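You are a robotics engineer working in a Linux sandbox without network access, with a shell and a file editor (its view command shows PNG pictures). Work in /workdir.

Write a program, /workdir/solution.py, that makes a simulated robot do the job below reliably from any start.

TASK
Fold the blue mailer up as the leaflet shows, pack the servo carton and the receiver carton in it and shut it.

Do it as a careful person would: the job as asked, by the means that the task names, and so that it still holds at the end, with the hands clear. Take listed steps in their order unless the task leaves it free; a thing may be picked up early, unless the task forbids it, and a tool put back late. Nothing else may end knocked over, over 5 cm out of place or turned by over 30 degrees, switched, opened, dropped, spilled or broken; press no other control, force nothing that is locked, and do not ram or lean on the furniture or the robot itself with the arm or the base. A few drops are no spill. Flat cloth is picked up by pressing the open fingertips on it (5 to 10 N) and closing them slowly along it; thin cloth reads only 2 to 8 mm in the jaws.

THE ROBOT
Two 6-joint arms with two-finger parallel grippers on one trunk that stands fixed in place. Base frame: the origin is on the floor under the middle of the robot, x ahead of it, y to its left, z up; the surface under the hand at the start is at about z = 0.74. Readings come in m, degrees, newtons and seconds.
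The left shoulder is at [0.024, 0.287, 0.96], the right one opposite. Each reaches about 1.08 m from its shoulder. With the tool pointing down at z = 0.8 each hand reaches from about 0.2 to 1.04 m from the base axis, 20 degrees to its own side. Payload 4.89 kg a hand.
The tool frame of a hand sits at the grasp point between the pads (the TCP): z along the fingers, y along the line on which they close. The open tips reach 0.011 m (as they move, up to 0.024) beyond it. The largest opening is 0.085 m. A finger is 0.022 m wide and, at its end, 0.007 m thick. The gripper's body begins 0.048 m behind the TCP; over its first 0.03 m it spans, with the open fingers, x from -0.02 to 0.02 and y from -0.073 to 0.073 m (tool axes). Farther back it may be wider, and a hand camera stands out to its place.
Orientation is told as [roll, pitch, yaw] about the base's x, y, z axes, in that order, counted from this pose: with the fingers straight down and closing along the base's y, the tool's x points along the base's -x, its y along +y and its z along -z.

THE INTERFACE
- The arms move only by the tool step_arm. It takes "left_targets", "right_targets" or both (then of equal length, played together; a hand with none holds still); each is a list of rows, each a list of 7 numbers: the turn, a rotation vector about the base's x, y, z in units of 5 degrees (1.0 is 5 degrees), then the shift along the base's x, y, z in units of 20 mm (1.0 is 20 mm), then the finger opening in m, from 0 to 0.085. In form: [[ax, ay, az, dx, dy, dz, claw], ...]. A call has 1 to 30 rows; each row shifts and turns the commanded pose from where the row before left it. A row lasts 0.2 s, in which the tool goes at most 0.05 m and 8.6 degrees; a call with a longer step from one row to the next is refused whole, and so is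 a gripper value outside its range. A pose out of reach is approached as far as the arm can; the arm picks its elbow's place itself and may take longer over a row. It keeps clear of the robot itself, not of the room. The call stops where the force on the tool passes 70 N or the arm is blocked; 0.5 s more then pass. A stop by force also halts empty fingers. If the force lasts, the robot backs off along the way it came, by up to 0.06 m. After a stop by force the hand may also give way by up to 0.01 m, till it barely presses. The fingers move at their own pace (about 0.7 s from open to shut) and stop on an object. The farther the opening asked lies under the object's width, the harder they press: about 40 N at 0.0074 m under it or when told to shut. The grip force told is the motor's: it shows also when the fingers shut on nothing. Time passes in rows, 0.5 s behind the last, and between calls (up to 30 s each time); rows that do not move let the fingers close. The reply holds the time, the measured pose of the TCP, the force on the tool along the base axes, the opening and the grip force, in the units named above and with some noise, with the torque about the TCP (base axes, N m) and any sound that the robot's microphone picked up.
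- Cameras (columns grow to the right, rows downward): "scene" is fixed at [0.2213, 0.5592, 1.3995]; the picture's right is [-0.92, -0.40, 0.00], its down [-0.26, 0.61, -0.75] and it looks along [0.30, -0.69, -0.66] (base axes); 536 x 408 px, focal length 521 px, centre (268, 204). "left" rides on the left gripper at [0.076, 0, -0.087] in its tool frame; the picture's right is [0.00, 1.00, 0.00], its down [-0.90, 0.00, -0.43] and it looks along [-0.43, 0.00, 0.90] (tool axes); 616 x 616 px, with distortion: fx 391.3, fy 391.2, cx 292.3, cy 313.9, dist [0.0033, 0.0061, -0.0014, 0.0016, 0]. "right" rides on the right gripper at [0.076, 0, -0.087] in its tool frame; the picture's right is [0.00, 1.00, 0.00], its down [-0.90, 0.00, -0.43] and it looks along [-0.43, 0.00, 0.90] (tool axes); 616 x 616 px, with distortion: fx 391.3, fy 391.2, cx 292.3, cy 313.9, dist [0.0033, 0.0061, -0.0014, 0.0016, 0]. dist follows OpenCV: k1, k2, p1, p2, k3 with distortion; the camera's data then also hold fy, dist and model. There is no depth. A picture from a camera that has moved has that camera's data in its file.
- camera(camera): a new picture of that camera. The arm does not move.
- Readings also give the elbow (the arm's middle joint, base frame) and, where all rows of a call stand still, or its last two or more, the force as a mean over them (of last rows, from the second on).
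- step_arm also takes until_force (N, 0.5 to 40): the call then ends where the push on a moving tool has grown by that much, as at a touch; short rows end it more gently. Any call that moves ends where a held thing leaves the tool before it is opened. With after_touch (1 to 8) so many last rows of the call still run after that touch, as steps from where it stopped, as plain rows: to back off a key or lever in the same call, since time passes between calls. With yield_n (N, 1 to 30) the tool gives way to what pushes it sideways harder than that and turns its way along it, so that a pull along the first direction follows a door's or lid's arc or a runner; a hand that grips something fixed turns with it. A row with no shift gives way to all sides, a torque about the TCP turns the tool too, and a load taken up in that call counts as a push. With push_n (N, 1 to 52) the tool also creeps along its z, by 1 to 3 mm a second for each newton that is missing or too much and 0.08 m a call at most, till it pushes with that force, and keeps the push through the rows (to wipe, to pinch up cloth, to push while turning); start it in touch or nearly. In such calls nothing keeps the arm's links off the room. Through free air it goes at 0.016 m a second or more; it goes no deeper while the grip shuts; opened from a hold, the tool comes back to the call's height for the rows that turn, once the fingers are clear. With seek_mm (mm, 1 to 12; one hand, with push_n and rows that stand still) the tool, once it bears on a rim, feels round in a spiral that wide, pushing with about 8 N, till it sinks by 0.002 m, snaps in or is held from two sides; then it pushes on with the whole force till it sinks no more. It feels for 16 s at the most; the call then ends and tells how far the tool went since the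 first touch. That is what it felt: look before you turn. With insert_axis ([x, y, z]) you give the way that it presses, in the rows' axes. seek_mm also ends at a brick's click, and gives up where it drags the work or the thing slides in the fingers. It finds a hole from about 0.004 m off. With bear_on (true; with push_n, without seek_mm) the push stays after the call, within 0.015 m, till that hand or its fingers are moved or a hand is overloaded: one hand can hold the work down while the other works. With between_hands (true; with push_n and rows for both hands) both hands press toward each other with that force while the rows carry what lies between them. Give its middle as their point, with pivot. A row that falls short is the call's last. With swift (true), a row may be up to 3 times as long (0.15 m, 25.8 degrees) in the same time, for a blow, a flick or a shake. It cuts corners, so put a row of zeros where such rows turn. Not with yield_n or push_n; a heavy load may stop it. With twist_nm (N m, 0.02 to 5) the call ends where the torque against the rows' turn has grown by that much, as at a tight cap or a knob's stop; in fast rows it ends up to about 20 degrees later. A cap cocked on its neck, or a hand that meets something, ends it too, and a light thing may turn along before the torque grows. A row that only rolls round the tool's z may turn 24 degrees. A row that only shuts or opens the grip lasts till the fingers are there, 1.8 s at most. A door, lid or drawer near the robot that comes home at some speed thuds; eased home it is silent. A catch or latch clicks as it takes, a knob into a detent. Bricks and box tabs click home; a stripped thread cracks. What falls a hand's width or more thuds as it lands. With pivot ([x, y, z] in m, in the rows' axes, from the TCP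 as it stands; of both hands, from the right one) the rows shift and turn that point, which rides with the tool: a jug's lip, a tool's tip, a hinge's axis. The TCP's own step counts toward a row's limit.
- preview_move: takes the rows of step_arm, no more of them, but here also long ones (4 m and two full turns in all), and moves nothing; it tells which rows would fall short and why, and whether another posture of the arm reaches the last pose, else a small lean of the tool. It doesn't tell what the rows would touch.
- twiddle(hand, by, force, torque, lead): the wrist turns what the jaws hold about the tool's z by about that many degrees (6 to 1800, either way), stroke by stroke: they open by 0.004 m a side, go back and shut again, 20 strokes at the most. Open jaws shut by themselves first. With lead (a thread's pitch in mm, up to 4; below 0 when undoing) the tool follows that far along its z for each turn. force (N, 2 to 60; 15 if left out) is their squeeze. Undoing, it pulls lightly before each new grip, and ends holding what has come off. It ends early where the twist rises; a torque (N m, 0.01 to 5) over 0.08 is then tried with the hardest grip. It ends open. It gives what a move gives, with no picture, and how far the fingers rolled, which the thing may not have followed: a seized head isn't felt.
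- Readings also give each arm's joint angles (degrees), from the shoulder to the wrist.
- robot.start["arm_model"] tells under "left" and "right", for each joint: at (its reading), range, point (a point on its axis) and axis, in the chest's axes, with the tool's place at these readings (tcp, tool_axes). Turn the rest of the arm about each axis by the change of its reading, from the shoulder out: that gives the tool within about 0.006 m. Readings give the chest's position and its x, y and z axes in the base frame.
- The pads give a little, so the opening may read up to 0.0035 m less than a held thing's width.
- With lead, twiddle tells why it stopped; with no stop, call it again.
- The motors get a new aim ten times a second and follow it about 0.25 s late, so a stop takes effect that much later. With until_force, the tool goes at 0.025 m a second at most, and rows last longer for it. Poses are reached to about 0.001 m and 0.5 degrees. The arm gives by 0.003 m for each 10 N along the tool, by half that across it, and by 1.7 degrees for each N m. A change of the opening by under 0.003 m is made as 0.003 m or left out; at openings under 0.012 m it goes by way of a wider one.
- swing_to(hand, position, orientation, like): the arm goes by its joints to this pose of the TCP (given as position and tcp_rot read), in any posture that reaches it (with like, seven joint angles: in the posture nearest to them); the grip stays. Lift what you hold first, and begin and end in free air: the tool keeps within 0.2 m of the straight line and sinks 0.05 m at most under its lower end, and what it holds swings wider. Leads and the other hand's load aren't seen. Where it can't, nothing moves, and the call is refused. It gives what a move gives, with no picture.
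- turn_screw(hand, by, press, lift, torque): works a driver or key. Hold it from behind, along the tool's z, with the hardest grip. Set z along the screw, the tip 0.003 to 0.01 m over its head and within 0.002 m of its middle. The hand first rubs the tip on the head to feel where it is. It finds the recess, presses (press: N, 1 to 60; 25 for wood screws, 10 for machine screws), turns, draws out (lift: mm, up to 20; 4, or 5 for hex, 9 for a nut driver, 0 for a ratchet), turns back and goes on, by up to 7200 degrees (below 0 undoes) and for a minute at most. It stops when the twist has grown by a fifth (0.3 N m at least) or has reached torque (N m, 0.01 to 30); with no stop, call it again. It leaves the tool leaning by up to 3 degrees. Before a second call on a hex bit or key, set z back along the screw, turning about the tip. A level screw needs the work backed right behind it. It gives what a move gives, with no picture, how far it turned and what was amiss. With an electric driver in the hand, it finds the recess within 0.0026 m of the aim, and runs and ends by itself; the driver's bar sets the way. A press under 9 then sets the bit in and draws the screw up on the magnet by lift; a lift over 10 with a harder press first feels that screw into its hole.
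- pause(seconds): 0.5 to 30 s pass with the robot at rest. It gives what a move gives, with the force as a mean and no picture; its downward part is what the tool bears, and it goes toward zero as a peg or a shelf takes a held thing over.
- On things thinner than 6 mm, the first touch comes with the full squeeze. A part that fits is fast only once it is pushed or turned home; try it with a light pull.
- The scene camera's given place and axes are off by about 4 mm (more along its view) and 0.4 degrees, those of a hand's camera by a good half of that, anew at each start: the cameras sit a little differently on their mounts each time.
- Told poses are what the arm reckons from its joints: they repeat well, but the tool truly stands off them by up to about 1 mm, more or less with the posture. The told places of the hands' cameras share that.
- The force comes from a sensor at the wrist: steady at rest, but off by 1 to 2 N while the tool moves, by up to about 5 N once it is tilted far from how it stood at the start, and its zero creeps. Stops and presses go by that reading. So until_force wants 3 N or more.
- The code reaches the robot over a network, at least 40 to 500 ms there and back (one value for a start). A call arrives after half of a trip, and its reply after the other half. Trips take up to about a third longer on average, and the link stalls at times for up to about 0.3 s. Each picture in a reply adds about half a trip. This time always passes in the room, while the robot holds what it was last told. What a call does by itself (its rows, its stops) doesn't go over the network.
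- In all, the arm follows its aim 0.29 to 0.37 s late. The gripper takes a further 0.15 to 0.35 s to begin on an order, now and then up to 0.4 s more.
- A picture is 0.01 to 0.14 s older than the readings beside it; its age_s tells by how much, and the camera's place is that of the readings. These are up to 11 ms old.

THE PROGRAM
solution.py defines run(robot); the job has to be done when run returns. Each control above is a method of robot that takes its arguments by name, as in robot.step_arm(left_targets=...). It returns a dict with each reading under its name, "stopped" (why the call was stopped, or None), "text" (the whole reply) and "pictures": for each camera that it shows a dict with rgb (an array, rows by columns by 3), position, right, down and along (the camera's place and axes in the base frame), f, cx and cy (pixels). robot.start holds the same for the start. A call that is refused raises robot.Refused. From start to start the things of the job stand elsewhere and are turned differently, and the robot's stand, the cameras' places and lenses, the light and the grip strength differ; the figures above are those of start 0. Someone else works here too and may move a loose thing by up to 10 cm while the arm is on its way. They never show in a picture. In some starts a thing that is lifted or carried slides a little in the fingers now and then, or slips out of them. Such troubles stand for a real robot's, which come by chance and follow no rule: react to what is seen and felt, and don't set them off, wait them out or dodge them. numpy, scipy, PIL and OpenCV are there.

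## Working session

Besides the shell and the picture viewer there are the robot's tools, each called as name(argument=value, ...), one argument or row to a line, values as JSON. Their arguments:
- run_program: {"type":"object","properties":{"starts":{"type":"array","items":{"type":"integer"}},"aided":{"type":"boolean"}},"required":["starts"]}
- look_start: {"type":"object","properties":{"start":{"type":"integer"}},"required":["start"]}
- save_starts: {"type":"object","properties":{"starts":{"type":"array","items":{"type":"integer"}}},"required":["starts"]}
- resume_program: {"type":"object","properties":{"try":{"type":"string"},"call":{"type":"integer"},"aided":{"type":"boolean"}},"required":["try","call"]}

Start 0 reads:
time_s: 0.0
left_position: [0.5397, 0.1509, 1.0671]
left_tcp_rot: [0.0, 0.0, 0.0]
left_ft_force: [0.0, 0.0, 0.0]
left_moment: [0.0, 0.0, 0.0]
left_opening: 0.0853
left_finger_force: 0.0
left_joint angles: [15.2, 6.5, 0.0, 94.3, 100.8, 90.0, 15.2]
left_elbow: [0.105, 0.401, 1.3819]
right_position: [0.5236, -0.3833, 0.9824]
right_tcp_rot: [0.0, 0.0, 0.0]
right_ft_force: [0.0, 0.0, 0.0]
right_moment: [0.0, 0.0, 0.0]
right_opening: 0.0853
right_finger_force: 0.0
right_joint angles: [-12.3, -1.7, 0.0, 115.8, 114.2, 90.0, -12.3]
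right_elbow: [0.0491, -0.41, 1.3851]
chest position: [0.0001, 0.0, 0.9602]
chest axes: [[1.0, 0.0004, 0.0], [-0.0004, 1.0, 0.0], [0.0, 0.0, 1.0]]
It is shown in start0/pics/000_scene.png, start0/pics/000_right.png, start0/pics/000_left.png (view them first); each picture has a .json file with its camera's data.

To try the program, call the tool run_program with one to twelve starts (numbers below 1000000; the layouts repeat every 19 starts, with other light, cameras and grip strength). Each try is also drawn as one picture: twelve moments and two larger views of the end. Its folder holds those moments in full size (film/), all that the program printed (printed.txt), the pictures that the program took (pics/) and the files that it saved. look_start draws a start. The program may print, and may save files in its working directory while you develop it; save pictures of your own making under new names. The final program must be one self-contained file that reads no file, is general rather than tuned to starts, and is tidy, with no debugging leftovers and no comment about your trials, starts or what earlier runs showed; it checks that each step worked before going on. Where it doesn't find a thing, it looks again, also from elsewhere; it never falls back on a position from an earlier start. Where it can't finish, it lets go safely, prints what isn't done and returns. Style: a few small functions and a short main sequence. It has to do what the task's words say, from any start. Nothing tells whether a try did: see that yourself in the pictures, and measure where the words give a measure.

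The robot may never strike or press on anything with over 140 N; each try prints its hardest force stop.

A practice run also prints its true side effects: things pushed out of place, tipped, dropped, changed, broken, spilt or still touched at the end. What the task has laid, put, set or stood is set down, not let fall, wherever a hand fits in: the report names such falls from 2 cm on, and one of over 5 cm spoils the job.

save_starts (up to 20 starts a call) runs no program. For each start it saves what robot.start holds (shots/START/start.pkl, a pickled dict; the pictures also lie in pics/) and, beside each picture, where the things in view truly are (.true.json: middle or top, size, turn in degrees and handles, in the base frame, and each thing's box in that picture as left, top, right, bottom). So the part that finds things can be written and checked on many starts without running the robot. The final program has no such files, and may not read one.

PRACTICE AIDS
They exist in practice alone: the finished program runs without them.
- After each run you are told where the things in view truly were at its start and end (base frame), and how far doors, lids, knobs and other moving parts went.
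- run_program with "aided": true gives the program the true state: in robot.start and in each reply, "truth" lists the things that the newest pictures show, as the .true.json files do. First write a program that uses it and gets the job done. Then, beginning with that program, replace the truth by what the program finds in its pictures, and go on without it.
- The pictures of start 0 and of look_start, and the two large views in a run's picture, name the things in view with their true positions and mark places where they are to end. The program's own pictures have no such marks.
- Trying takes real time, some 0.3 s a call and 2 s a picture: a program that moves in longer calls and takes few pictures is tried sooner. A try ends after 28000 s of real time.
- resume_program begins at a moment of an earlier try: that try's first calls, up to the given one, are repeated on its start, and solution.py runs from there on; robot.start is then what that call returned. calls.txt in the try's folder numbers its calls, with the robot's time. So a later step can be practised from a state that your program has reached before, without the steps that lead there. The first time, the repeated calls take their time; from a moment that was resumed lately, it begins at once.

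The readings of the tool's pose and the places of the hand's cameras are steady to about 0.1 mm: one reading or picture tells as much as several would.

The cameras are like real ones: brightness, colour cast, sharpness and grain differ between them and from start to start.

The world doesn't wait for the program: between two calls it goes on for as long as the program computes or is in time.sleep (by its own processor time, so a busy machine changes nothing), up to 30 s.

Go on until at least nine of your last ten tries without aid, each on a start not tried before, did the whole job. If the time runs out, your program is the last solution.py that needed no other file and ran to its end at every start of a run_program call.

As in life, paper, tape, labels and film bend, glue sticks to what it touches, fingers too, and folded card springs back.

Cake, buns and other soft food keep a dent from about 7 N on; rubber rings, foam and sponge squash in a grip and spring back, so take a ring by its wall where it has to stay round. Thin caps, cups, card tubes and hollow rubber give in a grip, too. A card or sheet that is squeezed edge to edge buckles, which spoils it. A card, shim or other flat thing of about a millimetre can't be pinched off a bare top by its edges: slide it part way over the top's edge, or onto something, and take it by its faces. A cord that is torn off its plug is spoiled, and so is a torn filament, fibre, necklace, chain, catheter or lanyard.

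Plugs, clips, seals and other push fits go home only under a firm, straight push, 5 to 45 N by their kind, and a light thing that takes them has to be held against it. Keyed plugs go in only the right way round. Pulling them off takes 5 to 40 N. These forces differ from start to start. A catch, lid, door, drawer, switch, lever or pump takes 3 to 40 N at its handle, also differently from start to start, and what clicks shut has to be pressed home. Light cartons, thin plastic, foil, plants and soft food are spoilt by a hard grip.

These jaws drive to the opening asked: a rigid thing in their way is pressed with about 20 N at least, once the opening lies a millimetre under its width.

```bash
cd /workdir; ls -laR . | head -50; cat start0/pics/*.json; nproc; free -g; python3 -c "import cv2, scipy, numpy; print(cv2.__version__, scipy.__version__, numpy.__version__)"; pip list 2>/dev/null
```

```text
.:
total 16
drwxr-xr-x  4 agent agent 4096 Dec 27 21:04 .
drwxr-xr-x 22 root  root  4096 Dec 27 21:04 ..
drwxr-xr-x  2 agent agent 4096 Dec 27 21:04 pics
drwxr-xr-x  3 agent agent 4096 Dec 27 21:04 start0

./pics:
total 8
drwxr-xr-x 2 agent agent 4096 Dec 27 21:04 .
drwxr-xr-x 4 agent agent 4096 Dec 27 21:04 ..

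./start0:
total 12
drwxr-xr-x 3 agent agent 4096 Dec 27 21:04 .
drwxr-xr-x 4 agent agent 4096 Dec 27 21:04 ..
drwxr-xr-x 2 agent agent 4096 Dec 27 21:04 pics

./start0/pics:
total 1412
drwxr-xr-x 2 agent agent   4096 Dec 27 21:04 .
drwxr-xr-x 3 agent agent   4096 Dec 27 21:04 ..
-rw-r--r-- 1 agent agent    272 Jan  1  1970 000_left.json
-rw-r--r-- 1 agent agent 543857 Jan  1  1970 000_left.png
-rw-r--r-- 1 agent agent    274 Jan  1  1970 000_right.json
-rw-r--r-- 1 agent agent 539336 Jan  1  1970 000_right.png
-rw-r--r-- 1 agent agent    198 Jan  1  1970 000_scene.json
-rw-r--r-- 1 agent agent 336254 Jan  1  1970 000_scene.png
{"position": [0.4641, 0.1508, 1.1545], "right": [-0.0015, 1.0, 0.0003], "down": [0.9021, 0.0013, 0.4316], "along": [0.4316, 0.001, -0.9021], "f": 391.3, "cx": 292.3, "cy": 313.9, "fy": 391.2, "dist": [0.0033, 0.0061, -0.0014, 0.0016, 0], "model": "radial", "age_s": 0.023}{"position": [0.4482, -0.3845, 1.0699], "right": [-0.0016, 1.0, 0.0006], "down": [0.9023, 0.0011, 0.4311], "along": [0.4311, 0.0013, -0.9023], "f": 391.3, "cx": 292.3, "cy": 313.9, "fy": 391.2, "dist": [0.0033, 0.0061, -0.0014, 0.0016, 0], "model": "radial", "age_s": 0.048}{"position": [0.2213, 0.5592, 1.3995], "right": [-0.9177, -0.3973, 0.0], "down": [-0.2636, 0.609, -0.7481], "along": [0.2972, -0.6865, -0.6636], "f": 521.2, "cx": 268.0, "cy": 204.0, "age_s": 0.046}2
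               total        used        free      shared  buff/cache   available
Mem:               3           0           3           0           0           3
Swap:              0           0           0
4.12.0 1.16.1 2.3.5
```

View /workdir/start0/pics/000_scene.png

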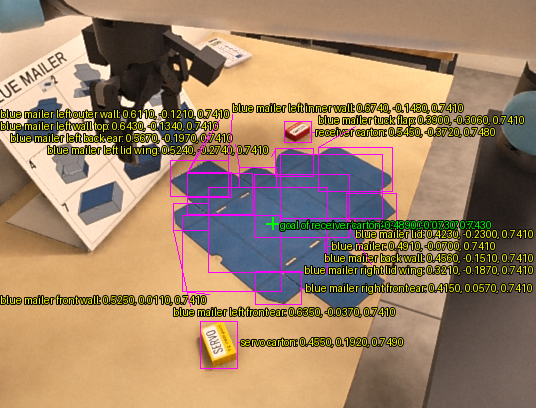

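View /workdir/start0/pics/000_left.png

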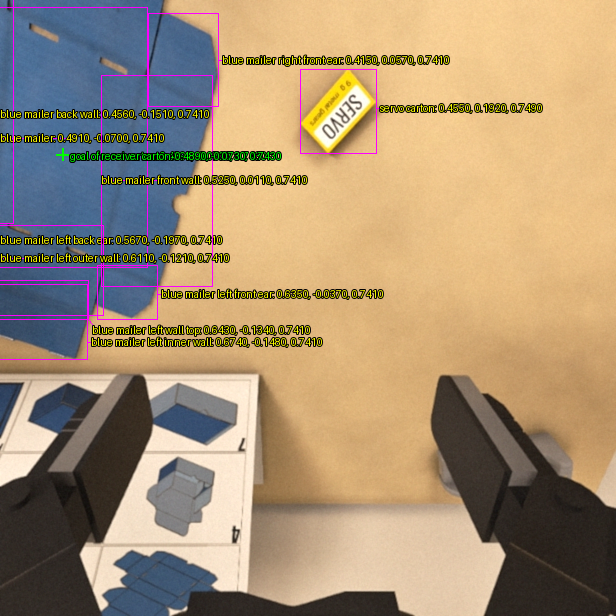

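View /workdir/start0/pics/000_right.png

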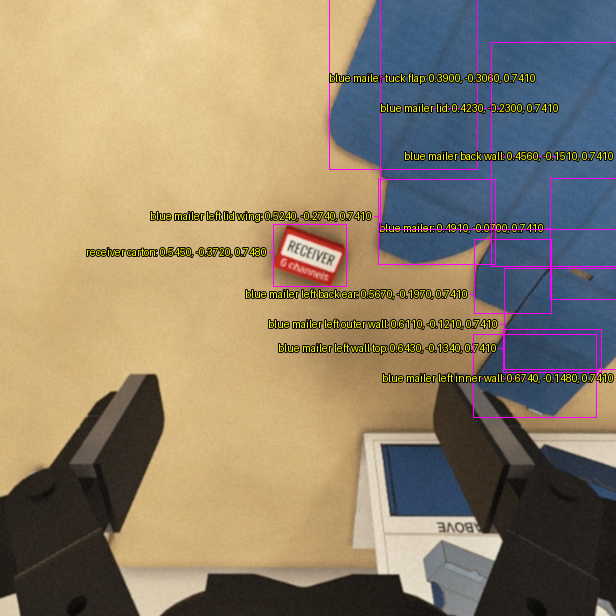

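save_starts(
  starts=[0,1,2,3,4,5,6,7,8,9,10,11,12,13,14,15,16,17,18],
)

```text
shots/0: start.pkl, pics/000_scene.true.json, pics/000_right.true.json, pics/000_left.true.json
shots/1: start.pkl, pics/000_scene.true.json, pics/000_right.true.json, pics/000_left.true.json
shots/2: start.pkl, pics/000_scene.true.json, pics/000_right.true.json, pics/000_left.true.json
shots/3: start.pkl, pics/000_scene.true.json, pics/000_right.true.json, pics/000_left.true.json
shots/4: start.pkl, pics/000_scene.true.json, pics/000_right.true.json, pics/000_left.true.json
shots/5: start.pkl, pics/000_scene.true.json, pics/000_right.true.json, pics/000_left.true.json
shots/6: start.pkl, pics/000_scene.true.json, pics/000_right.true.json, pics/000_left.true.json
shots/7: start.pkl, pics/000_scene.true.json, pics/000_right.true.json, pics/000_left.true.json
shots/8: start.pkl, pics/000_scene.true.json, pics/000_right.true.json, pics/000_left.true.json
shots/9: start.pkl, pics/000_scene.true.json, pics/000_right.true.json, pics/000_left.true.json
shots/10: start.pkl, pics/000_scene.true.json, pics/000_right.true.json, pics/000_left.true.json
shots/11: start.pkl, pics/000_scene.true.json, pics/000_right.true.json, pics/000_left.true.json
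shots/12: start.pkl, pics/000_scene.true.json, pics/000_right.true.json, pics/000_left.true.json
shots/13: start.pkl, pics/000_scene.true.json, pics/000_right.true.json, pics/000_left.true.json
shots/14: start.pkl, pics/000_scene.true.json, pics/000_right.true.json, pics/000_left.true.json
shots/15: start.pkl, pics/000_scene.true.json, pics/000_right.true.json, pics/000_left.true.json
shots/16: start.pkl, pics/000_scene.true.json, pics/000_right.true.json, pics/000_left.true.json
shots/17: start.pkl, pics/000_scene.true.json, pics/000_right.true.json, pics/000_left.true.json
shots/18: start.pkl, pics/000_scene.true.json, pics/000_right.true.json, pics/000_left.true.json
```

```bash
cd /workdir; ls shots/0 shots/0/pics; python3 -c "
import json
d=json.load(open('shots/0/pics/000_scene.true.json'))
print(type(d))
for t in (d if isinstance(d,list) else d.items()): print(t)
import pickle
s=pickle.load(open('shots/0/start.pkl','rb'))
for k,v in s.items():
    if k!='pictures': print(k,':',v)
print({k:list(v.keys()) for k,v in s['pictures'].items()})
"
```

```text
shots/0:
pics
start.pkl

shots/0/pics:
000_left.json
000_left.png
000_left.true.json
000_right.json
000_right.png
000_right.true.json
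000_scene.json
000_scene.png
000_scene.true.json
<class 'dict'>
('time_s', 0.0)
('things', [{'name': 'blue mailer', 'centre': [0.491, -0.07, 0.741], 'size': [0.196, 0.113, 0.003], 'yaw': 157.0, 'tilt': 0, 'foot_top_z': [0.74, 0.743], 'box': [208, 187, 327, 272]}, {'name': 'servo carton', 'centre': [0.455, 0.192, 0.749], 'size': [0.058, 0.036, 0.018], 'yaw': -44.0, 'tilt': 0, 'foot_top_z': [0.74, 0.758], 'box': [200, 321, 237, 368]}, {'name': 'blue mailer inside', 'top': [0.489, -0.073, 0.743], 'size': [0.152, 0.086], 'yaw': 157.0}, {'name': 'receiver carton', 'centre': [0.545, -0.372, 0.748], 'size': [0.052, 0.034, 0.017], 'yaw': 70.0, 'tilt': 0, 'foot_top_z': [0.74, 0.757], 'box': [284, 121, 311, 142]}, {'name': 'blue mailer left lid wing', 'centre': [0.524, -0.274, 0.741], 'handles': [[0.54, -0.293, 0.741]], 'moves': 'turns', 'axis': [-0.39, -0.92, 0.0], 'pivot': [0.503, -0.263, 0.741], 'now': 0.0, 'shut_open': [90.0, 0.0], 'box': [275, 148, 313, 176]}, {'name': 'blue mailer tuck flap', 'centre': [0.39, -0.306, 0.741], 'handles': [[0.382, -0.325, 0.741]], 'moves': 'turns', 'axis': [-0.92, 0.39, 0.0], 'pivot': [0.401, -0.281, 0.741], 'now': -0.0, 'shut_open': [90.0, 0.0], 'box': [318, 147, 392, 191]}, {'name': 'blue mailer lid', 'centre': [0.423, -0.23, 0.741], 'moves': 'turns', 'axis': [-0.92, 0.39, 0.0], 'pivot': [0.444, -0.18, 0.741], 'now': -0.0, 'shut_open': [90.0, 0.0], 'box': [280, 154, 382, 218]}, {'name': 'blue mailer left back ear', 'centre': [0.567, -0.197, 0.741], 'handles': [[0.587, -0.201, 0.741]], 'moves': 'turns', 'axis': [-0.39, -0.92, 0.0], 'pivot': [0.544, -0.189, 0.741], 'now': 0.0, 'shut_open': [90.0, 0.0], 'box': [239, 167, 276, 187]}, {'name': 'blue mailer back wall', 'centre': [0.456, -0.151, 0.741], 'moves': 'turns', 'axis': [-0.92, 0.39, 0.0],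 'pivot': [0.469, -0.122, 0.741], 'now': -0.0, 'shut_open': [90.0, 0.0], 'box': [254, 174, 349, 237]}, {'name': 'blue mailer front wall', 'centre': [0.525, 0.011, 0.741], 'moves': 'turns', 'axis': [0.92, -0.39, 0.0], 'pivot': [0.513, -0.018, 0.741], 'now': 0.0, 'shut_open': [90.0, 0.0], 'box': [182, 215, 281, 291]}, {'name': 'blue mailer right front ear', 'centre': [0.415, 0.057, 0.741], 'handles': [[0.395, 0.061, 0.741]], 'moves': 'turns', 'axis': [0.39, 0.92, 0.0], 'pivot': [0.439, 0.049, 0.741], 'now': -0.0, 'shut_open': [90.0, 0.0], 'box': [255, 271, 301, 304]}, {'name': 'blue mailer left wall top', 'centre': [0.643, -0.134, 0.741], 'moves': 'turns', 'axis': [-0.39, -0.92, 0.0], 'pivot': [0.639, -0.133, 0.741], 'now': 0.0, 'shut_open': [90.0, 0.0], 'box': [187, 172, 231, 197]}, {'name': 'blue mailer left outer wall', 'centre': [0.611, -0.121, 0.741], 'moves': 'turns', 'axis': [-0.39, -0.92, 0.0], 'pivot': [0.581, -0.108, 0.741], 'now': -0.0, 'shut_open': [90.0, 0.0], 'box': [187, 173, 252, 214]}, {'name': 'blue mailer left inner wall', 'centre': [0.674, -0.148, 0.741], 'handles': [[0.696, -0.157, 0.741]], 'moves': 'turns', 'axis': [-0.39, -0.92, 0.0], 'pivot': [0.646, -0.136, 0.741], 'now': 0.0, 'shut_open': [90.0, 0.0], 'box': [170, 160, 228, 196]}, {'name': 'blue mailer right lid wing', 'centre': [0.321, -0.187, 0.741], 'handles': [[0.296, -0.189, 0.741]], 'moves': 'turns', 'axis': [0.39, 0.92, 0.0], 'pivot': [0.343, -0.195, 0.741], 'now': 0.0, 'shut_open': [90.0, 0.0], 'box': [346, 193, 396, 223]}, {'name': 'blue mailer left front ear', 'centre': [0.635, -0.037, 0.741], 'handles': [[0.652, -0.048, 0.741]], 'moves': 'turns', 'axis': [-0.39, -0.92, 0.0], 'pivot': [0.613, -0.025, 0.741], 'now': -0.0, 'shut_open': [90.0, 0.0], 'box': [173, 203, 208, 230]}])
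stopped : None
text : time_s: 0.0
left_position: [0.5397, 0.1509, 1.0671]
left_tcp_rot: [0.0, 0.0, 0.0]
left_ft_force: [0.0, 0.0, 0.0]
left_moment: [0.0, 0.0, 0.0]
left_opening: 0.0853
left_finger_force: 0.0
left_joint angles: [15.2, 6.5, 0.0, 94.3, 100.8, 90.0, 15.2]
left_elbow: [0.105, 0.401, 1.3819]
right_position: [0.5236, -0.3833, 0.9824]
right_tcp_rot: [0.0, 0.0, 0.0]
right_ft_force: [0.0, 0.0, 0.0]
right_moment: [0.0, 0.0, 0.0]
right_opening: 0.0853
right_finger_force: 0.0
right_joint angles: [-12.3, -1.7, 0.0, 115.8, 114.2, 90.0, -12.3]
right_elbow: [0.0491, -0.41, 1.3851]
chest position: [0.0001, 0.0, 0.9602]
chest axes: [[1.0, 0.0004, 0.0], [-0.0004, 1.0, 0.0], [0.0, 0.0, 1.0]]
time_s : 0.0
left_position : [0.5397, 0.1509, 1.0671]
left_tcp_rot : [0.0, 0.0, 0.0]
left_ft_force : [0.0, 0.0, 0.0]
left_moment : [0.0, 0.0, 0.0]
left_opening : 0.0853
left_finger_force : 0.0
left_joint angles : [15.2, 6.5, 0.0, 94.3, 100.8, 90.0, 15.2]
left_elbow : [0.105, 0.401, 1.3819]
right_position : [0.5236, -0.3833, 0.9824]
right_tcp_rot : [0.0, 0.0, 0.0]
right_ft_force : [0.0, 0.0, 0.0]
right_moment : [0.0, 0.0, 0.0]
right_opening : 0.0853
right_finger_force : 0.0
right_joint angles : [-12.3, -1.7, 0.0, 115.8, 114.2, 90.0, -12.3]
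right_elbow : [0.0491, -0.41, 1.3851]
chest position : [0.0001, 0.0, 0.9602]
chest axes : [[1.0, 0.0004, 0.0], [-0.0004, 1.0, 0.0], [0.0, 0.0, 1.0]]
arm_model : {'left': {'at': [15.18, 6.52, 0.0, 94.25, 100.82, 90.0, 15.19], 'range': [[-170.0, 170.0], [-95.0, 112.0], [0.0, 0.0], [2.0, 164.0], [-66.0, 273.0], [-170.0, 170.0], [-175.0, 175.0]], 'point': [[0.06, 0.42, 0.0], [0.0239, 0.2868, 0.0], [0.0239, 0.2868, 0.0], [0.1048, 0.4006, 0.4223], [0.4764, 0.2997, 0.349], [0.4431, 0.1772, 0.349], [0.5397, 0.151, 0.2491]], 'axis': [[0.0, 0.0, -1.0], [0.2619, 0.9651, 0.0], [0.0, 0.0, 0.0], [0.2619, 0.9651, 0.0], [-0.2619, -0.9651, 0.0], [0.9651, -0.2619, 0.0007], [-0.0007, 0.0003, 1.0]], 'slides': [False, False, False, False, False, False, False], 'tcp': [0.5398, 0.1509, 0.107], 'tool_axes': [[-1.0, -0.0001, -0.0007], [-0.0001, 1.0, -0.0003], [0.0007, -0.0003, -1.0]]}, 'right': {'at': [-12.27, -1.68, 0.0, 115.85, 114.17, 89.99, -12.27], 'range': [[-170.0, 170.0], [-95.0, 112.0], [0.0, 0.0], [2.0, 164.0], [-66.0, 273.0], [-170.0, 170.0], [-175.0, 175.0]], 'point': [[0.06, -0.42, 0.0], [0.0893, -0.2852, 0.0], [0.0893, -0.2852, 0.0], [0.0493, -0.4105, 0.4248], [0.3988, -0.4865, 0.2643], [0.4258, -0.3624, 0.2643], [0.5235, -0.3837, 0.1643]], 'axis': [[0.0, 0.0, 1.0], [0.2125, 0.9772, 0.0], [0.0, 0.0, 0.0], [0.2125, 0.9772, 0.0], [-0.2125, -0.9772, 0.0], [-0.9772, 0.2125, 0.0], [0.0001, 0.0002, -1.0]], 'slides': [False, False, False, False, False, False, False], 'tcp': [0.5235, -0.3836, 0.0223], 'tool_axes': [[-1.0, -0.0001, -0.0001], [-0.0001, 1.0, 0.0002], [0.0001, 0.0002, -1.0]]}}
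{'scene': ['position', 'right', 'down', 'along', 'f', 'cx', 'cy', 'age_s', 'rgb'], 'right': ['position', 'right', 'down', 'along', 'f', 'cx', 'cy', 'fy', 'dist', 'model', 'age_s', 'rgb'], 'left': ['position', 'right', 'down', 'along', 'f', 'cx', 'cy', 'fy', 'dist', 'model', 'age_s', 'rgb']}
```

```bash
cd /workdir; mkdir -p dev; python3 -c "
import cv2,numpy as np
ims=[cv2.imread(f'shots/{i}/pics/000_scene.png') for i in range(19)]
print([i.shape for i in ims])
ims=[cv2.resize(i,(536,408)) for i in ims]+[np.zeros((408,536,3),np.uint8)]
for i,im in enumerate(ims): cv2.putText(im,str(i),(5,25),0,0.8,(0,0,255),2)
cv2.imwrite('dev/m1.png',np.vstack([np.hstack(ims[r*3:r*3+3]) for r in range(3)]))
cv2.imwrite('dev/m2.png',np.vstack([np.hstack(ims[9+r*4:9+r*4+4]+([ims[-1]] if r==2 else [])) for r in range(3)]))
"
```

```text
[(408, 536, 3), (408, 536, 3), (408, 536, 3), (408, 536, 3), (408, 536, 3), (408, 536, 3), (408, 536, 3), (408, 536, 3), (408, 536, 3), (408, 536, 3), (408, 536, 3), (408, 536, 3), (408, 536, 3), (408, 536, 3), (408, 536, 3), (408, 536, 3), (408, 536, 3), (408, 536, 3), (408, 536, 3)]
```

View /workdir/dev/m1.png

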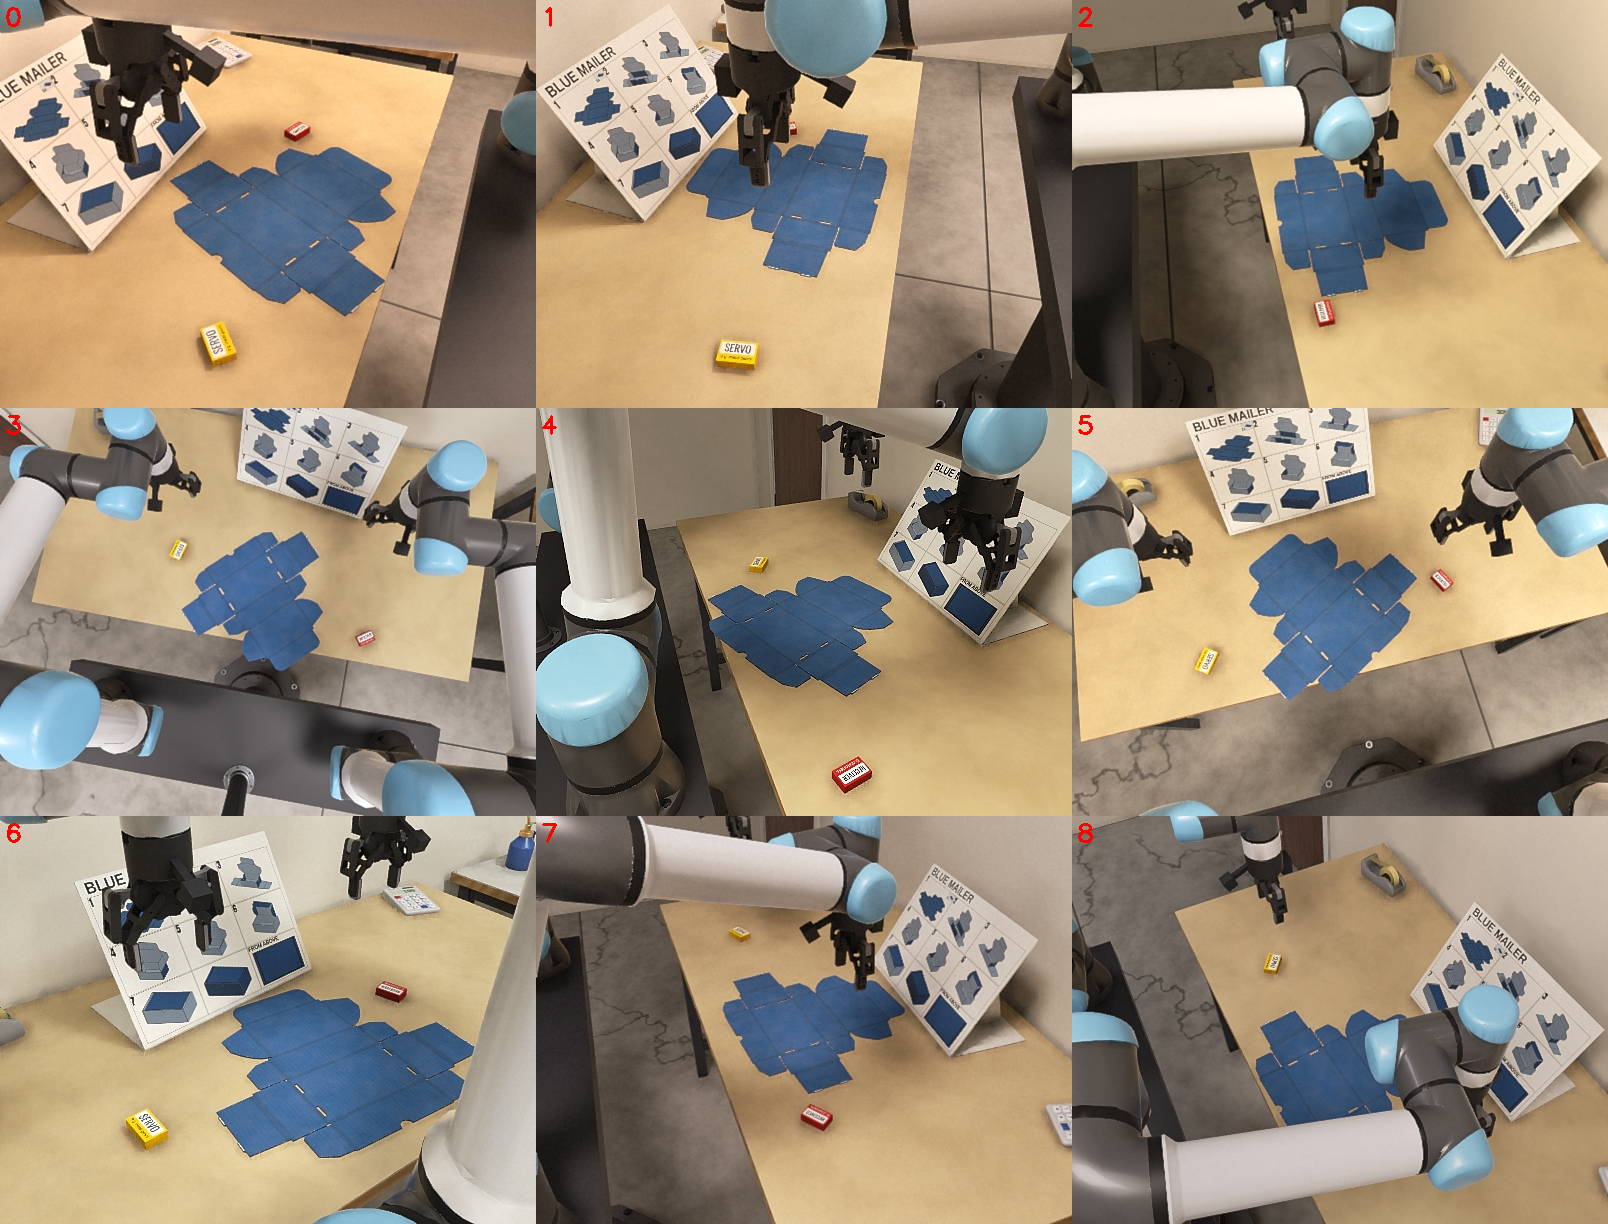

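View /workdir/dev/m2.png

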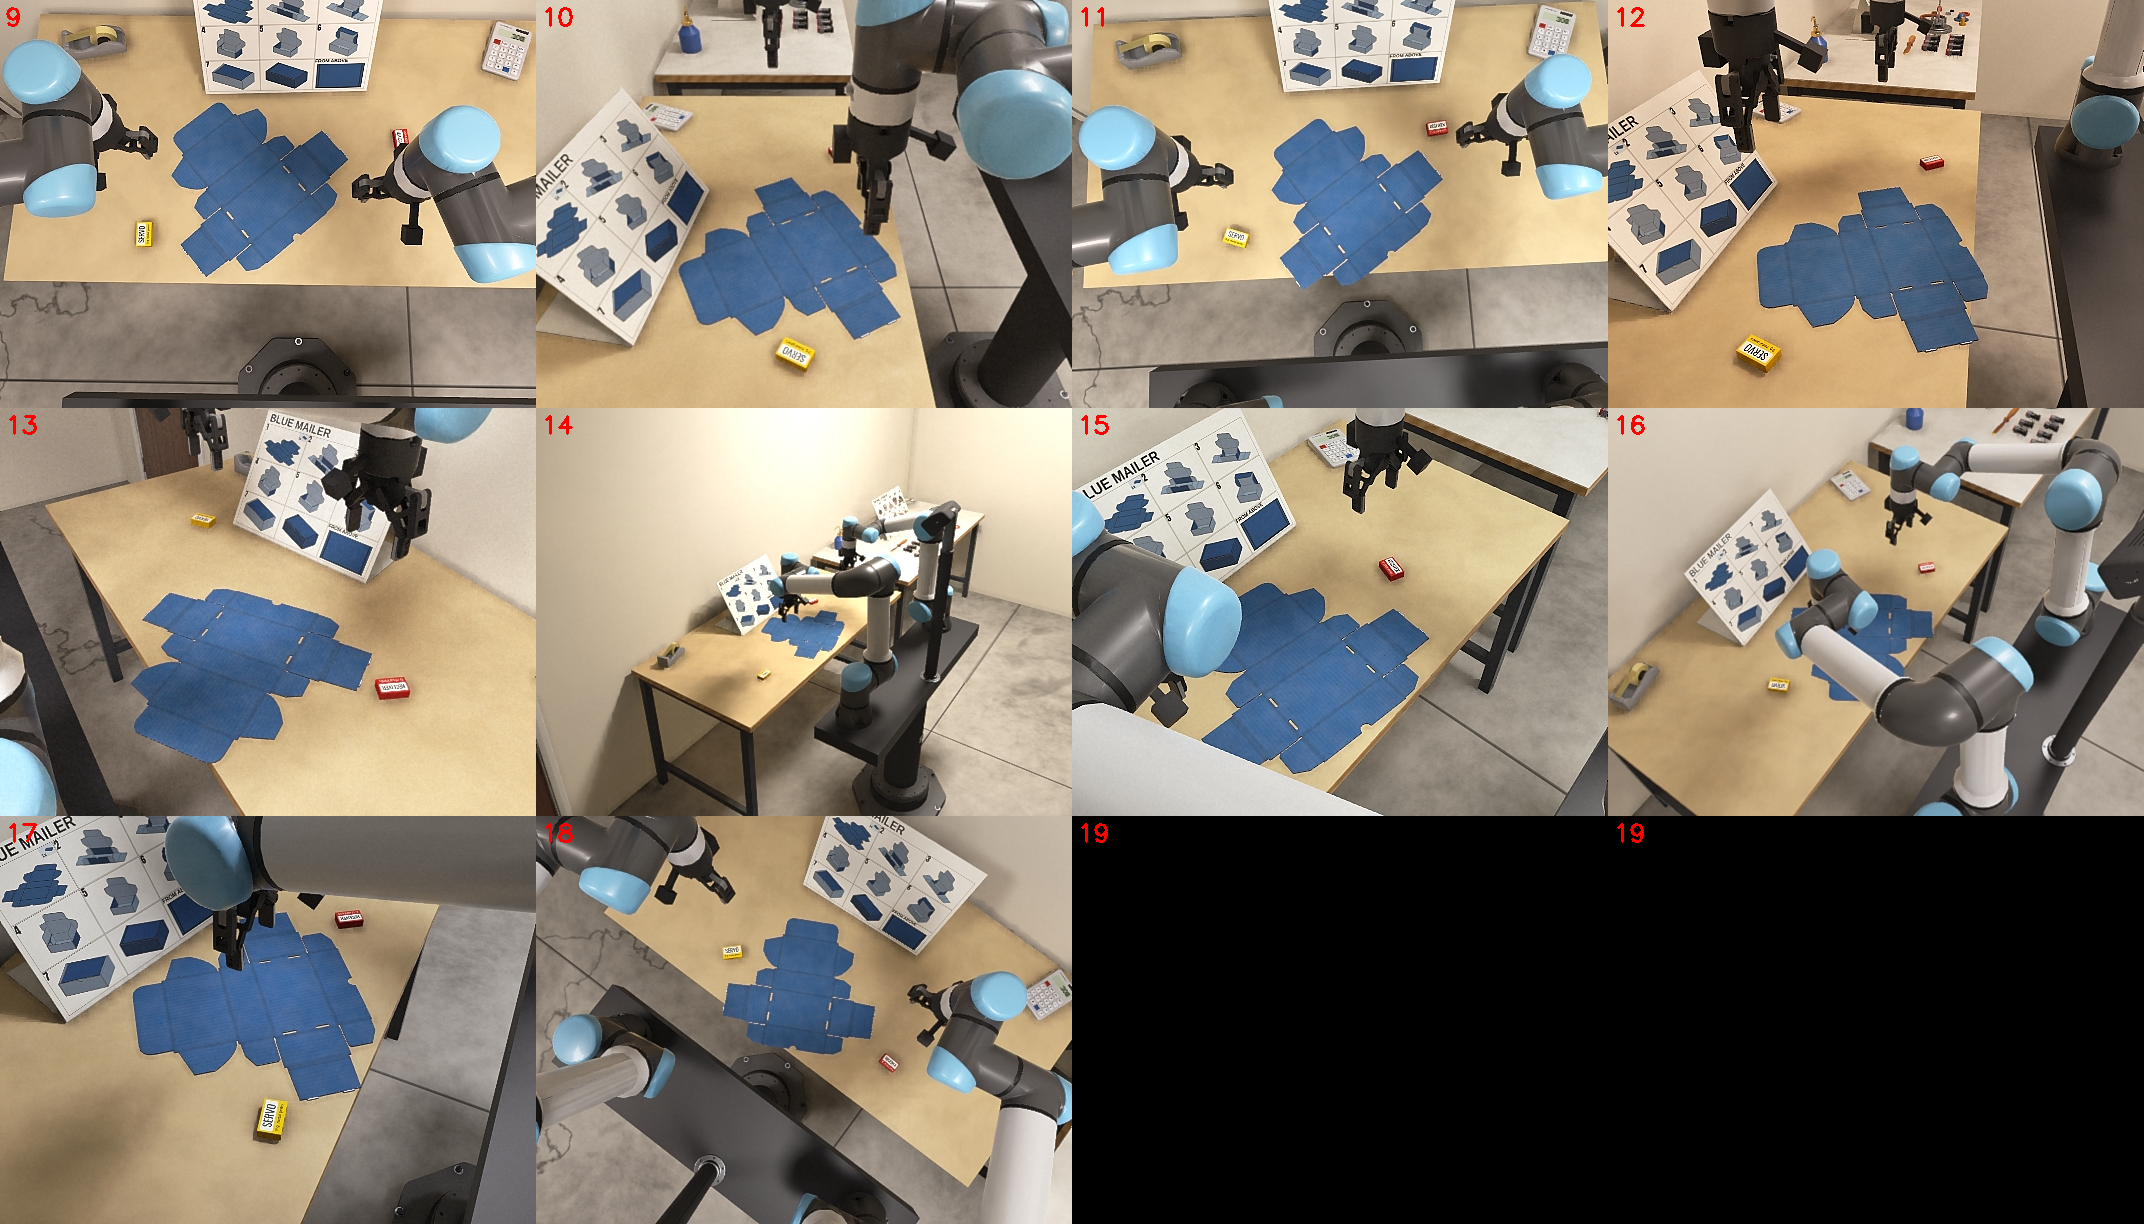

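```bash
cd /workdir; cat > dev/summ.py <<'E'
import json,pickle,numpy as np
for i in range(19):
    T={}
    for c in ['scene','left','right']:
        for t in json.load(open(f'shots/{i}/pics/000_{c}.true.json'))['things']: T[t['name']]=t
    s=pickle.load(open(f'shots/{i}/start.pkl','rb'))
    m=T['blue mailer']
    print(i,m['centre'],m['size'],m['yaw'],'|',[(n[:8],t['centre'],t['size'],t['yaw']) for n,t in T.items() if not n.startswith('blue mailer')],s['left_position'],s['right_position'], np.round(s['pictures']['scene']['position'],2))
E
python3 dev/summ.py
```

```text
0 [0.491, -0.07, 0.741] [0.196, 0.113, 0.003] 157.0 | [('servo ca', [0.455, 0.192, 0.749], [0.058, 0.036, 0.018], -44.0), ('receiver', [0.545, -0.372, 0.748], [0.052, 0.034, 0.017], 70.0)] [0.5397, 0.1509, 1.0671] [0.5236, -0.3833, 0.9824] [0.22 0.56 1.4 ]
1 [0.58, -0.047, 0.741] [0.196, 0.113, 0.003] -93.0 | [('servo ca', [0.626, 0.366, 0.749], [0.058, 0.036, 0.018], -173.0), ('receiver', [0.716, -0.247, 0.748], [0.052, 0.034, 0.017], 23.0)] [0.5858, 0.268, 1.0601] [0.6011, -0.243, 1.0394] [0.42 0.74 1.42]
2 [0.606, -0.011, 0.741] [0.196, 0.113, 0.003] -94.0 | [('servo ca', [0.788, 0.265, 0.749], [0.058, 0.036, 0.018], -146.0), ('receiver', [0.533, -0.283, 0.748], [0.052, 0.034, 0.017], 89.0)] [0.575, 0.2487, 1.0607] [0.623, -0.2268, 1.0605] [ 0.4  -0.93  1.72]
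3 [0.494, 0.077, 0.741] [0.196, 0.113, 0.003] 134.0 | [('servo ca', [0.555, 0.32, 0.749], [0.058, 0.036, 0.018], 166.0), ('receiver', [0.386, -0.308, 0.748], [0.052, 0.034, 0.017], -56.0), ('leaflet', [0.885, -0.039, 0.873], [0.42, 0.193, 0.265], -98.0)] [0.6565, 0.2872, 0.9864] [0.6434, -0.2415, 1.0323] [ 0.35 -0.    1.8 ]
4 [0.4, -0.068, 0.741] [0.196, 0.113, 0.003] -67.0 | [('servo ca', [0.429, 0.238, 0.749], [0.058, 0.036, 0.018], 56.0), ('receiver', [0.375, -0.463, 0.748], [0.052, 0.034, 0.017], -168.0), ('leaflet', [0.855, -0.048, 0.873], [0.42, 0.193, 0.265], -87.0)] [0.6308, 0.0815, 1.0178] [0.5955, -0.3718, 1.0163] [ 0.14 -0.88  1.37]
5 [0.545, 0.032, 0.741] [0.196, 0.113, 0.003] -60.0 | [('servo ca', [0.527, 0.381, 0.749], [0.058, 0.036, 0.018], 146.0), ('receiver', [0.594, -0.25, 0.748], [0.052, 0.034, 0.017], 25.0)] [0.6681, 0.3676, 1.0161] [0.5724, -0.2049, 1.0714] [0.28 0.11 1.74]
6 [0.429, 0.05, 0.741] [0.196, 0.113, 0.003] -94.0 | [('servo ca', [0.518, 0.378, 0.749], [0.058, 0.036, 0.018], -176.0), ('receiver', [0.582, -0.183, 0.748], [0.052, 0.034, 0.017], 18.0)] [0.524, 0.3088, 1.0134] [0.6082, -0.1294, 0.9719] [-0.05  0.57  1.34]
7 [0.592, 0.04, 0.741] [0.196, 0.113, 0.003] -85.0 | [('servo ca', [0.6, 0.495, 0.749], [0.058, 0.036, 0.018], -66.0), ('receiver', [0.551, -0.264, 0.748], [0.052, 0.034, 0.017], 126.0)] [0.5753, 0.306, 1.0709] [0.6613, -0.1466, 0.9809] [ 0.28 -0.96  1.54]
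8 [0.493, -0.086, 0.741] [0.196, 0.113, 0.003] -86.0 | [('servo ca', [0.538, 0.315, 0.749], [0.058, 0.036, 0.018], -128.0), ('receiver', [0.676, -0.319, 0.748], [0.052, 0.034, 0.017], 12.0)] [0.5203, 0.2082, 1.0575] [0.5971, -0.3955, 1.0605] [ 0.24 -0.69  1.91]
9 [0.613, 0.124, 0.741] [0.196, 0.113, 0.003] -49.0 | [('servo ca', [0.524, 0.417, 0.749], [0.058, 0.036, 0.018], 2.0), ('receiver', [0.776, -0.216, 0.748], [0.052, 0.034, 0.017], 6.0)] [0.6269, 0.3796, 1.064] [0.5532, -0.0918, 1.0667] [0.38 0.12 1.79]
10 [0.589, -0.012, 0.741] [0.196, 0.113, 0.003] -63.0 | [('servo ca', [0.634, 0.248, 0.749], [0.058, 0.036, 0.018], -27.0), ('receiver', [0.526, -0.328, 0.748], [0.052, 0.034, 0.017], -69.0)] [0.531, 0.1794, 1.036] [0.6804, -0.2625, 1.0572] [0.62 0.63 1.45]
11 [0.501, 0.037, 0.741] [0.196, 0.113, 0.003] -55.0 | [('servo ca', [0.466, 0.36, 0.749], [0.058, 0.036, 0.018], -110.0), ('receiver', [0.73, -0.174, 0.748], [0.052, 0.034, 0.017], -84.0)] [0.5491, 0.3531, 1.0468] [0.623, -0.2129, 0.975] [0.39 0.11 1.78]
12 [0.438, -0.043, 0.741] [0.196, 0.113, 0.003] -65.0 | [('servo ca', [0.627, 0.241, 0.749], [0.058, 0.036, 0.018], -18.0), ('receiver', [0.425, -0.39, 0.748], [0.052, 0.034, 0.017], -144.0), ('leaflet', [0.886, -0.031, 0.873], [0.42, 0.193, 0.265], -94.0)] [0.6203, 0.1353, 1.0805] [0.5414, -0.3776, 0.9848] [0.36 0.68 1.37]
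13 [0.513, -0.116, 0.741] [0.196, 0.113, 0.003] 122.0 | [('servo ca', [0.643, 0.345, 0.749], [0.058, 0.036, 0.018], 121.0), ('receiver', [0.641, -0.372, 0.748], [0.052, 0.034, 0.017], 153.0), ('leaflet', [0.855, 0.118, 0.873], [0.42, 0.193, 0.265], -75.0)] [0.551, 0.1028, 1.0268] [0.6001, -0.3165, 1.0377] [ 0.16 -0.72  1.38]
14 [0.574, -0.104, 0.741] [0.196, 0.113, 0.003] -73.0 | [('servo ca', [0.574, 0.344, 0.749], [0.058, 0.036, 0.018], 89.0), ('receiver', [0.77, -0.361, 0.748], [0.052, 0.034, 0.017], -108.0)] [0.5231, 0.2013, 1.011] [0.5526, -0.3641, 0.9911] [-0.75  1.96  2.29]
15 [0.599, 0.086, 0.741] [0.196, 0.113, 0.003] -99.0 | [('servo ca', [0.52, 0.4, 0.749], [0.058, 0.036, 0.018], -22.0), ('receiver', [0.682, -0.234, 0.748], [0.052, 0.034, 0.017], 157.0)] [0.5899, 0.3945, 1.044] [0.6689, -0.1409, 1.0109] [0.2  0.51 1.61]
16 [0.615, -0.09, 0.741] [0.196, 0.113, 0.003] 32.0 | [('servo ca', [0.682, 0.242, 0.749], [0.058, 0.036, 0.018], 25.0), ('receiver', [0.558, -0.404, 0.748], [0.052, 0.034, 0.017], 47.0)] [0.5429, 0.1398, 0.998] [0.6023, -0.2956, 0.9828] [-0.02  0.76  2.2 ]
17 [0.542, 0.005, 0.741] [0.196, 0.113, 0.003] -51.0 | [('servo ca', [0.46, 0.267, 0.749], [0.058, 0.036, 0.018], -76.0), ('receiver', [0.516, -0.231, 0.748], [0.052, 0.034, 0.017], 35.0)] [0.5309, 0.1808, 1.0092] [0.6496, -0.2088, 1.0685] [0.28 0.67 1.48]
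18 [0.43, 0.074, 0.741] [0.196, 0.113, 0.003] -62.0 | [('servo ca', [0.451, 0.346, 0.749], [0.058, 0.036, 0.018], -46.0), ('receiver', [0.467, -0.24, 0.748], [0.052, 0.034, 0.017], -92.0)] [0.5075, 0.3669, 1.0781] [0.6006, -0.1885, 0.9842] [0.36 0.01 1.77]
```

```bash
cd /workdir; cat > solution.py <<'E'
import numpy as np, os, sys, cv2
from scipy.spatial.transform import Rotation as Rot
R0=np.diag([-1.,1,-1])
def rot(rpy): return Rot.from_euler('xyz',rpy,degrees=True).as_matrix()@R0
def run(robot):
    print(os.getcwd(), os.listdir('.'), sys.path, __file__, dir(robot))
    st={'r':robot.start}
    def go(h,p,rpy,claw=0.085):
        r=st['r']; p0=np.array(r[h+'_position']); Ra=rot(r[h+'_tcp_rot'])
        rv=Rot.from_matrix(rot(rpy)@Ra.T).as_rotvec(degrees=True); d=np.array(p)-p0
        n=int(max(np.linalg.norm(d)/0.04,np.linalg.norm(rv)/8))+1
        st['r']=robot.step_arm(**{h+'_targets':[list(rv/5/n)+list(d/0.02/n)+[claw]]*n})
        print(st['r']['text'], st['r'].keys(), list(st['r']['pictures']))
    go('left',[0.55,0.45,1.1],[0,0,0])
    go('right',[0.65,-0.03,1.03],[0,-30,-8])
    robot.camera(camera='right')
    for y in (-0.15,-0.03,0.09):
      for x,z in ((0.70,0.92),(0.76,1.02)):
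        go('right',[x,y,z],[0,-30,-8])
        robot.camera(camera='right')
    go('right',[0.60,0.07,1.12],[0,25,0])
    robot.camera(camera='right')
    go('right',[0.52,0.07,0.95],[0,25,0])
    robot.camera(camera='right')
    go('right',[0.52,0.07,0.95],[0,25,0],0.0)
    robot.camera(camera='right')
    robot.camera(camera='scene')
E
```

```text
(no output)
```

run_program(
  starts=[3],
  aided=true,
)

```text
start 3: the program ran to its end; ended at 20 s after 22 calls; force stops 0; side effects: none; picture: runs/002_start3/film.png
truly, at the start (base frame, m): blue mailer middle [0.494, 0.077, 0.741], turned 134.0 degrees; servo carton middle [0.555, 0.32, 0.749], turned 166.0 degrees; blue mailer inside top [0.491, 0.074, 0.743], turned 134.0 degrees; receiver carton middle [0.386, -0.308, 0.748], turned -56.0 degrees; blue mailer front wall middle [0.557, 0.138, 0.741], turned to 0.0 degrees (shut 90.0, open 0.0); blue mailer right front ear middle [0.474, 0.223, 0.741], turned to -0.0 degrees (shut 90.0, open 0.0); blue mailer left inner wall middle [0.631, -0.067, 0.741], turned to 0.0 degrees (shut 90.0, open 0.0); blue mailer left front ear middle [0.639, 0.05, 0.741], turned to -0.0 degrees (shut 90.0, open 0.0); blue mailer left wall top middle [0.608, -0.042, 0.741], turned to 0.0 degrees (shut 90.0, open 0.0); blue mailer left back ear middle [0.514, -0.07, 0.741], turned to 0.0 degrees (shut 90.0, open 0.0); blue mailer right outer wall middle [0.404, 0.171, 0.741], turned to -0.0 degrees (shut 90.0, open 0.0); blue mailer left lid wing middle [0.444, -0.124, 0.741], turned to 0.0 degrees (shut 90.0, open 0.0); blue mailer left outer wall middle [0.584, -0.017, 0.741], turned to -0.0 degrees (shut 90.0, open 0.0); leaflet middle [0.885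, -0.039, 0.873], turned -98.0 degrees; blue mailer right wall top middle [0.38, 0.196, 0.741], turned to 0.0 degrees (shut 90.0, open 0.0); blue mailer right inner wall middle [0.356, 0.221, 0.741], turned to 0.0 degrees (shut 90.0, open 0.0)
truly, at the end (base frame, m): blue mailer middle [0.494, 0.077, 0.741], turned 134.0 degrees; servo carton middle [0.555, 0.32, 0.749], turned 166.0 degrees; blue mailer inside top [0.491, 0.074, 0.743], turned 134.0 degrees; receiver carton middle [0.386, -0.308, 0.748], turned -56.0 degrees; blue mailer front wall middle [0.557, 0.138, 0.741], turned to 0.0 degrees (shut 90.0, open 0.0); blue mailer back wall middle [0.43, 0.016, 0.741], turned to -0.0 degrees (shut 90.0, open 0.0); blue mailer left outer wall middle [0.584, -0.017, 0.741], turned to -0.0 degrees (shut 90.0, open 0.0); blue mailer left front ear middle [0.639, 0.05, 0.741], turned to -0.0 degrees (shut 90.0, open 0.0); blue mailer left back ear middle [0.514, -0.07, 0.741], turned to 0.0 degrees (shut 90.0, open 0.0); blue mailer left wall top middle [0.608, -0.042, 0.741], turned to 0.0 degrees (shut 90.0, open 0.0); blue mailer right outer wall middle [0.404, 0.171, 0.741], turned to -0.0 degrees (shut 90.0, open 0.0); blue mailer right front ear middle [0.474, 0.223, 0.741], turned to -0.0 degrees (shut 90.0, open 0.0); blue mailer right back ear middle [0.348, 0.104, 0.741], turned to 0.0 degrees (shut 90.0, open 0.0); blue mailer left inner wall middle [0.631, -0.067, 0.741], turned to 0.0 degrees (shut 90.0, open 0.0); blue mailer right wall top middle [0.38, 0.196, 0.741], turned to 0.0 degrees (shut 90.0, open 0.0); blue mailer lid middle [0.368, -0.044, 0.741], turned to -0.0 degrees (shut 90.0, open 0.0)
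truly, parts that move: blue mailer front wall turns from 90 (shut) to 0 (open) degrees: 0 at the start, 0 to 0 on the way, 0 at the end; blue mailer right front ear turns from 90 (shut) to 0 (open) degrees: -0 at the start, -0 to -0 on the way, -0 at the end; blue mailer left inner wall turns from 90 (shut) to 0 (open) degrees: 0 at the start, 0 to 0 on the way, 0 at the end; blue mailer left front ear turns from 90 (shut) to 0 (open) degrees: -0 at the start, -0 to -0 on the way, -0 at the end; blue mailer left wall top turns from 90 (shut) to 0 (open) degrees: 0 at the start, 0 to 0 on the way, 0 at the end; blue mailer left back ear turns from 90 (shut) to 0 (open) degrees: 0 at the start, 0 to 0 on the way, 0 at the end; blue mailer right outer wall turns from 90 (shut) to 0 (open) degrees: -0 at the start, -0 to -0 on the way, -0 at the end; blue mailer left lid wing turns from 90 (shut) to 0 (open) degrees: 0 at the start, 0 to 0 on the way, 0 at the end
ight_joint angles', 'right_elbow', "right joints allow a turn about the tool's z of", 'chest position', 'chest axes', 'truth', 'pictures']) []
time_s: 17.8
left_position: [0.5506, 0.4496, 1.0995]
left_tcp_rot: [0.0, 0.0, 0.0]
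left_ft_force: [1.1, 0.6, -0.5]
left_moment: [-0.08, 0.15, 0.01]
left_opening: 0.0851
left_finger_force: 0.1
left_joint angles: [-19.3, -2.3, 0.0, 98.6, 96.3, 90.0, -19.3]
left_elbow: [0.0461, 0.4079, 1.3851]
right_position: [0.5195, 0.0694, 0.9505]
right_tcp_rot: [-0.5, 25.7, -0.2]
right_ft_force: [1.5, -0.2, -0.7]
right_moment: [0.01, 0.28, 0.04]
right_opening: 0.0851
right_finger_force: 0.1
right_joint angles: [30.7, 38.0, 0.0, 64.9, 80.3, 77.6, 28.3]
right_elbow: [0.2811, -0.28, 1.2949]
right joints allow a turn about the tool's z of: [140.0, -200.0]
chest position: [-0.0002, -0.0001, 0.9599]
chest axes: [[1.0, 0.0, 0.0], [0.0, 1.0, 0.0], [0.0, 0.0, 1.0]] dict_keys(['stopped', 'text', 'time_s', 'left_position', 'left_tcp_rot', 'left_ft_force', 'left_moment', 'left_opening', 'left_finger_force', 'left_joint angles', 'left_elbow', 'right_position', 'right_tcp_rot', 'right_ft_force', 'right_moment', 'right_opening', 'right_finger_force', 'right_joint angles', 'right_elbow', "right joints allow a turn about the tool's z of", 'chest position', 'chest axes', 'truth', 'pictures']) []
time_s: 19.4
left_position: [0.5506, 0.4496, 1.0995]
left_tcp_rot: [0.0, 0.0, 0.0]
left_ft_force: [1.1, 0.8, -0.5]
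left_moment: [-0.12, 0.15, 0.01]
left_opening: 0.0851
left_finger_force: 0.0
left_joint angles: [-19.3, -2.3, 0.0, 98.6, 96.3, 90.0, -19.3]
left_elbow: [0.0461, 0.4079, 1.3851]
right_position: [0.5198, 0.0703, 0.9494]
right_tcp_rot: [0.2, 24.8, 0.1]
right_ft_force: [1.1, 0.1, -0.8]
right_moment: [-0.04, 0.24, 0.04]
right_opening: 0.0
right_finger_force: 30.3
right_joint angles: [30.7, 37.5, 0.0, 65.9, 81.8, 77.5, 28.3]
right_elbow: [0.279, -0.282, 1.297]
right joints allow a turn about the tool's z of: [140.0, -200.0]
chest position: [-0.0001, -0.0001, 0.9599]
chest axes: [[1.0, 0.0, 0.0], [0.0, 1.0, 0.0], [0.0, 0.0, 1.0]] dict_keys(['stopped', 'text', 'time_s', 'left_position', 'left_tcp_rot', 'left_ft_force', 'left_moment', 'left_opening', 'left_finger_force', 'left_joint angles', 'left_elbow', 'right_position', 'right_tcp_rot', 'right_ft_force', 'right_moment', 'right_opening', 'right_finger_force', 'right_joint angles', 'right_elbow', "right joints allow a turn about the tool's z of", 'chest position', 'chest axes', 'truth', 'pictures']) []
```

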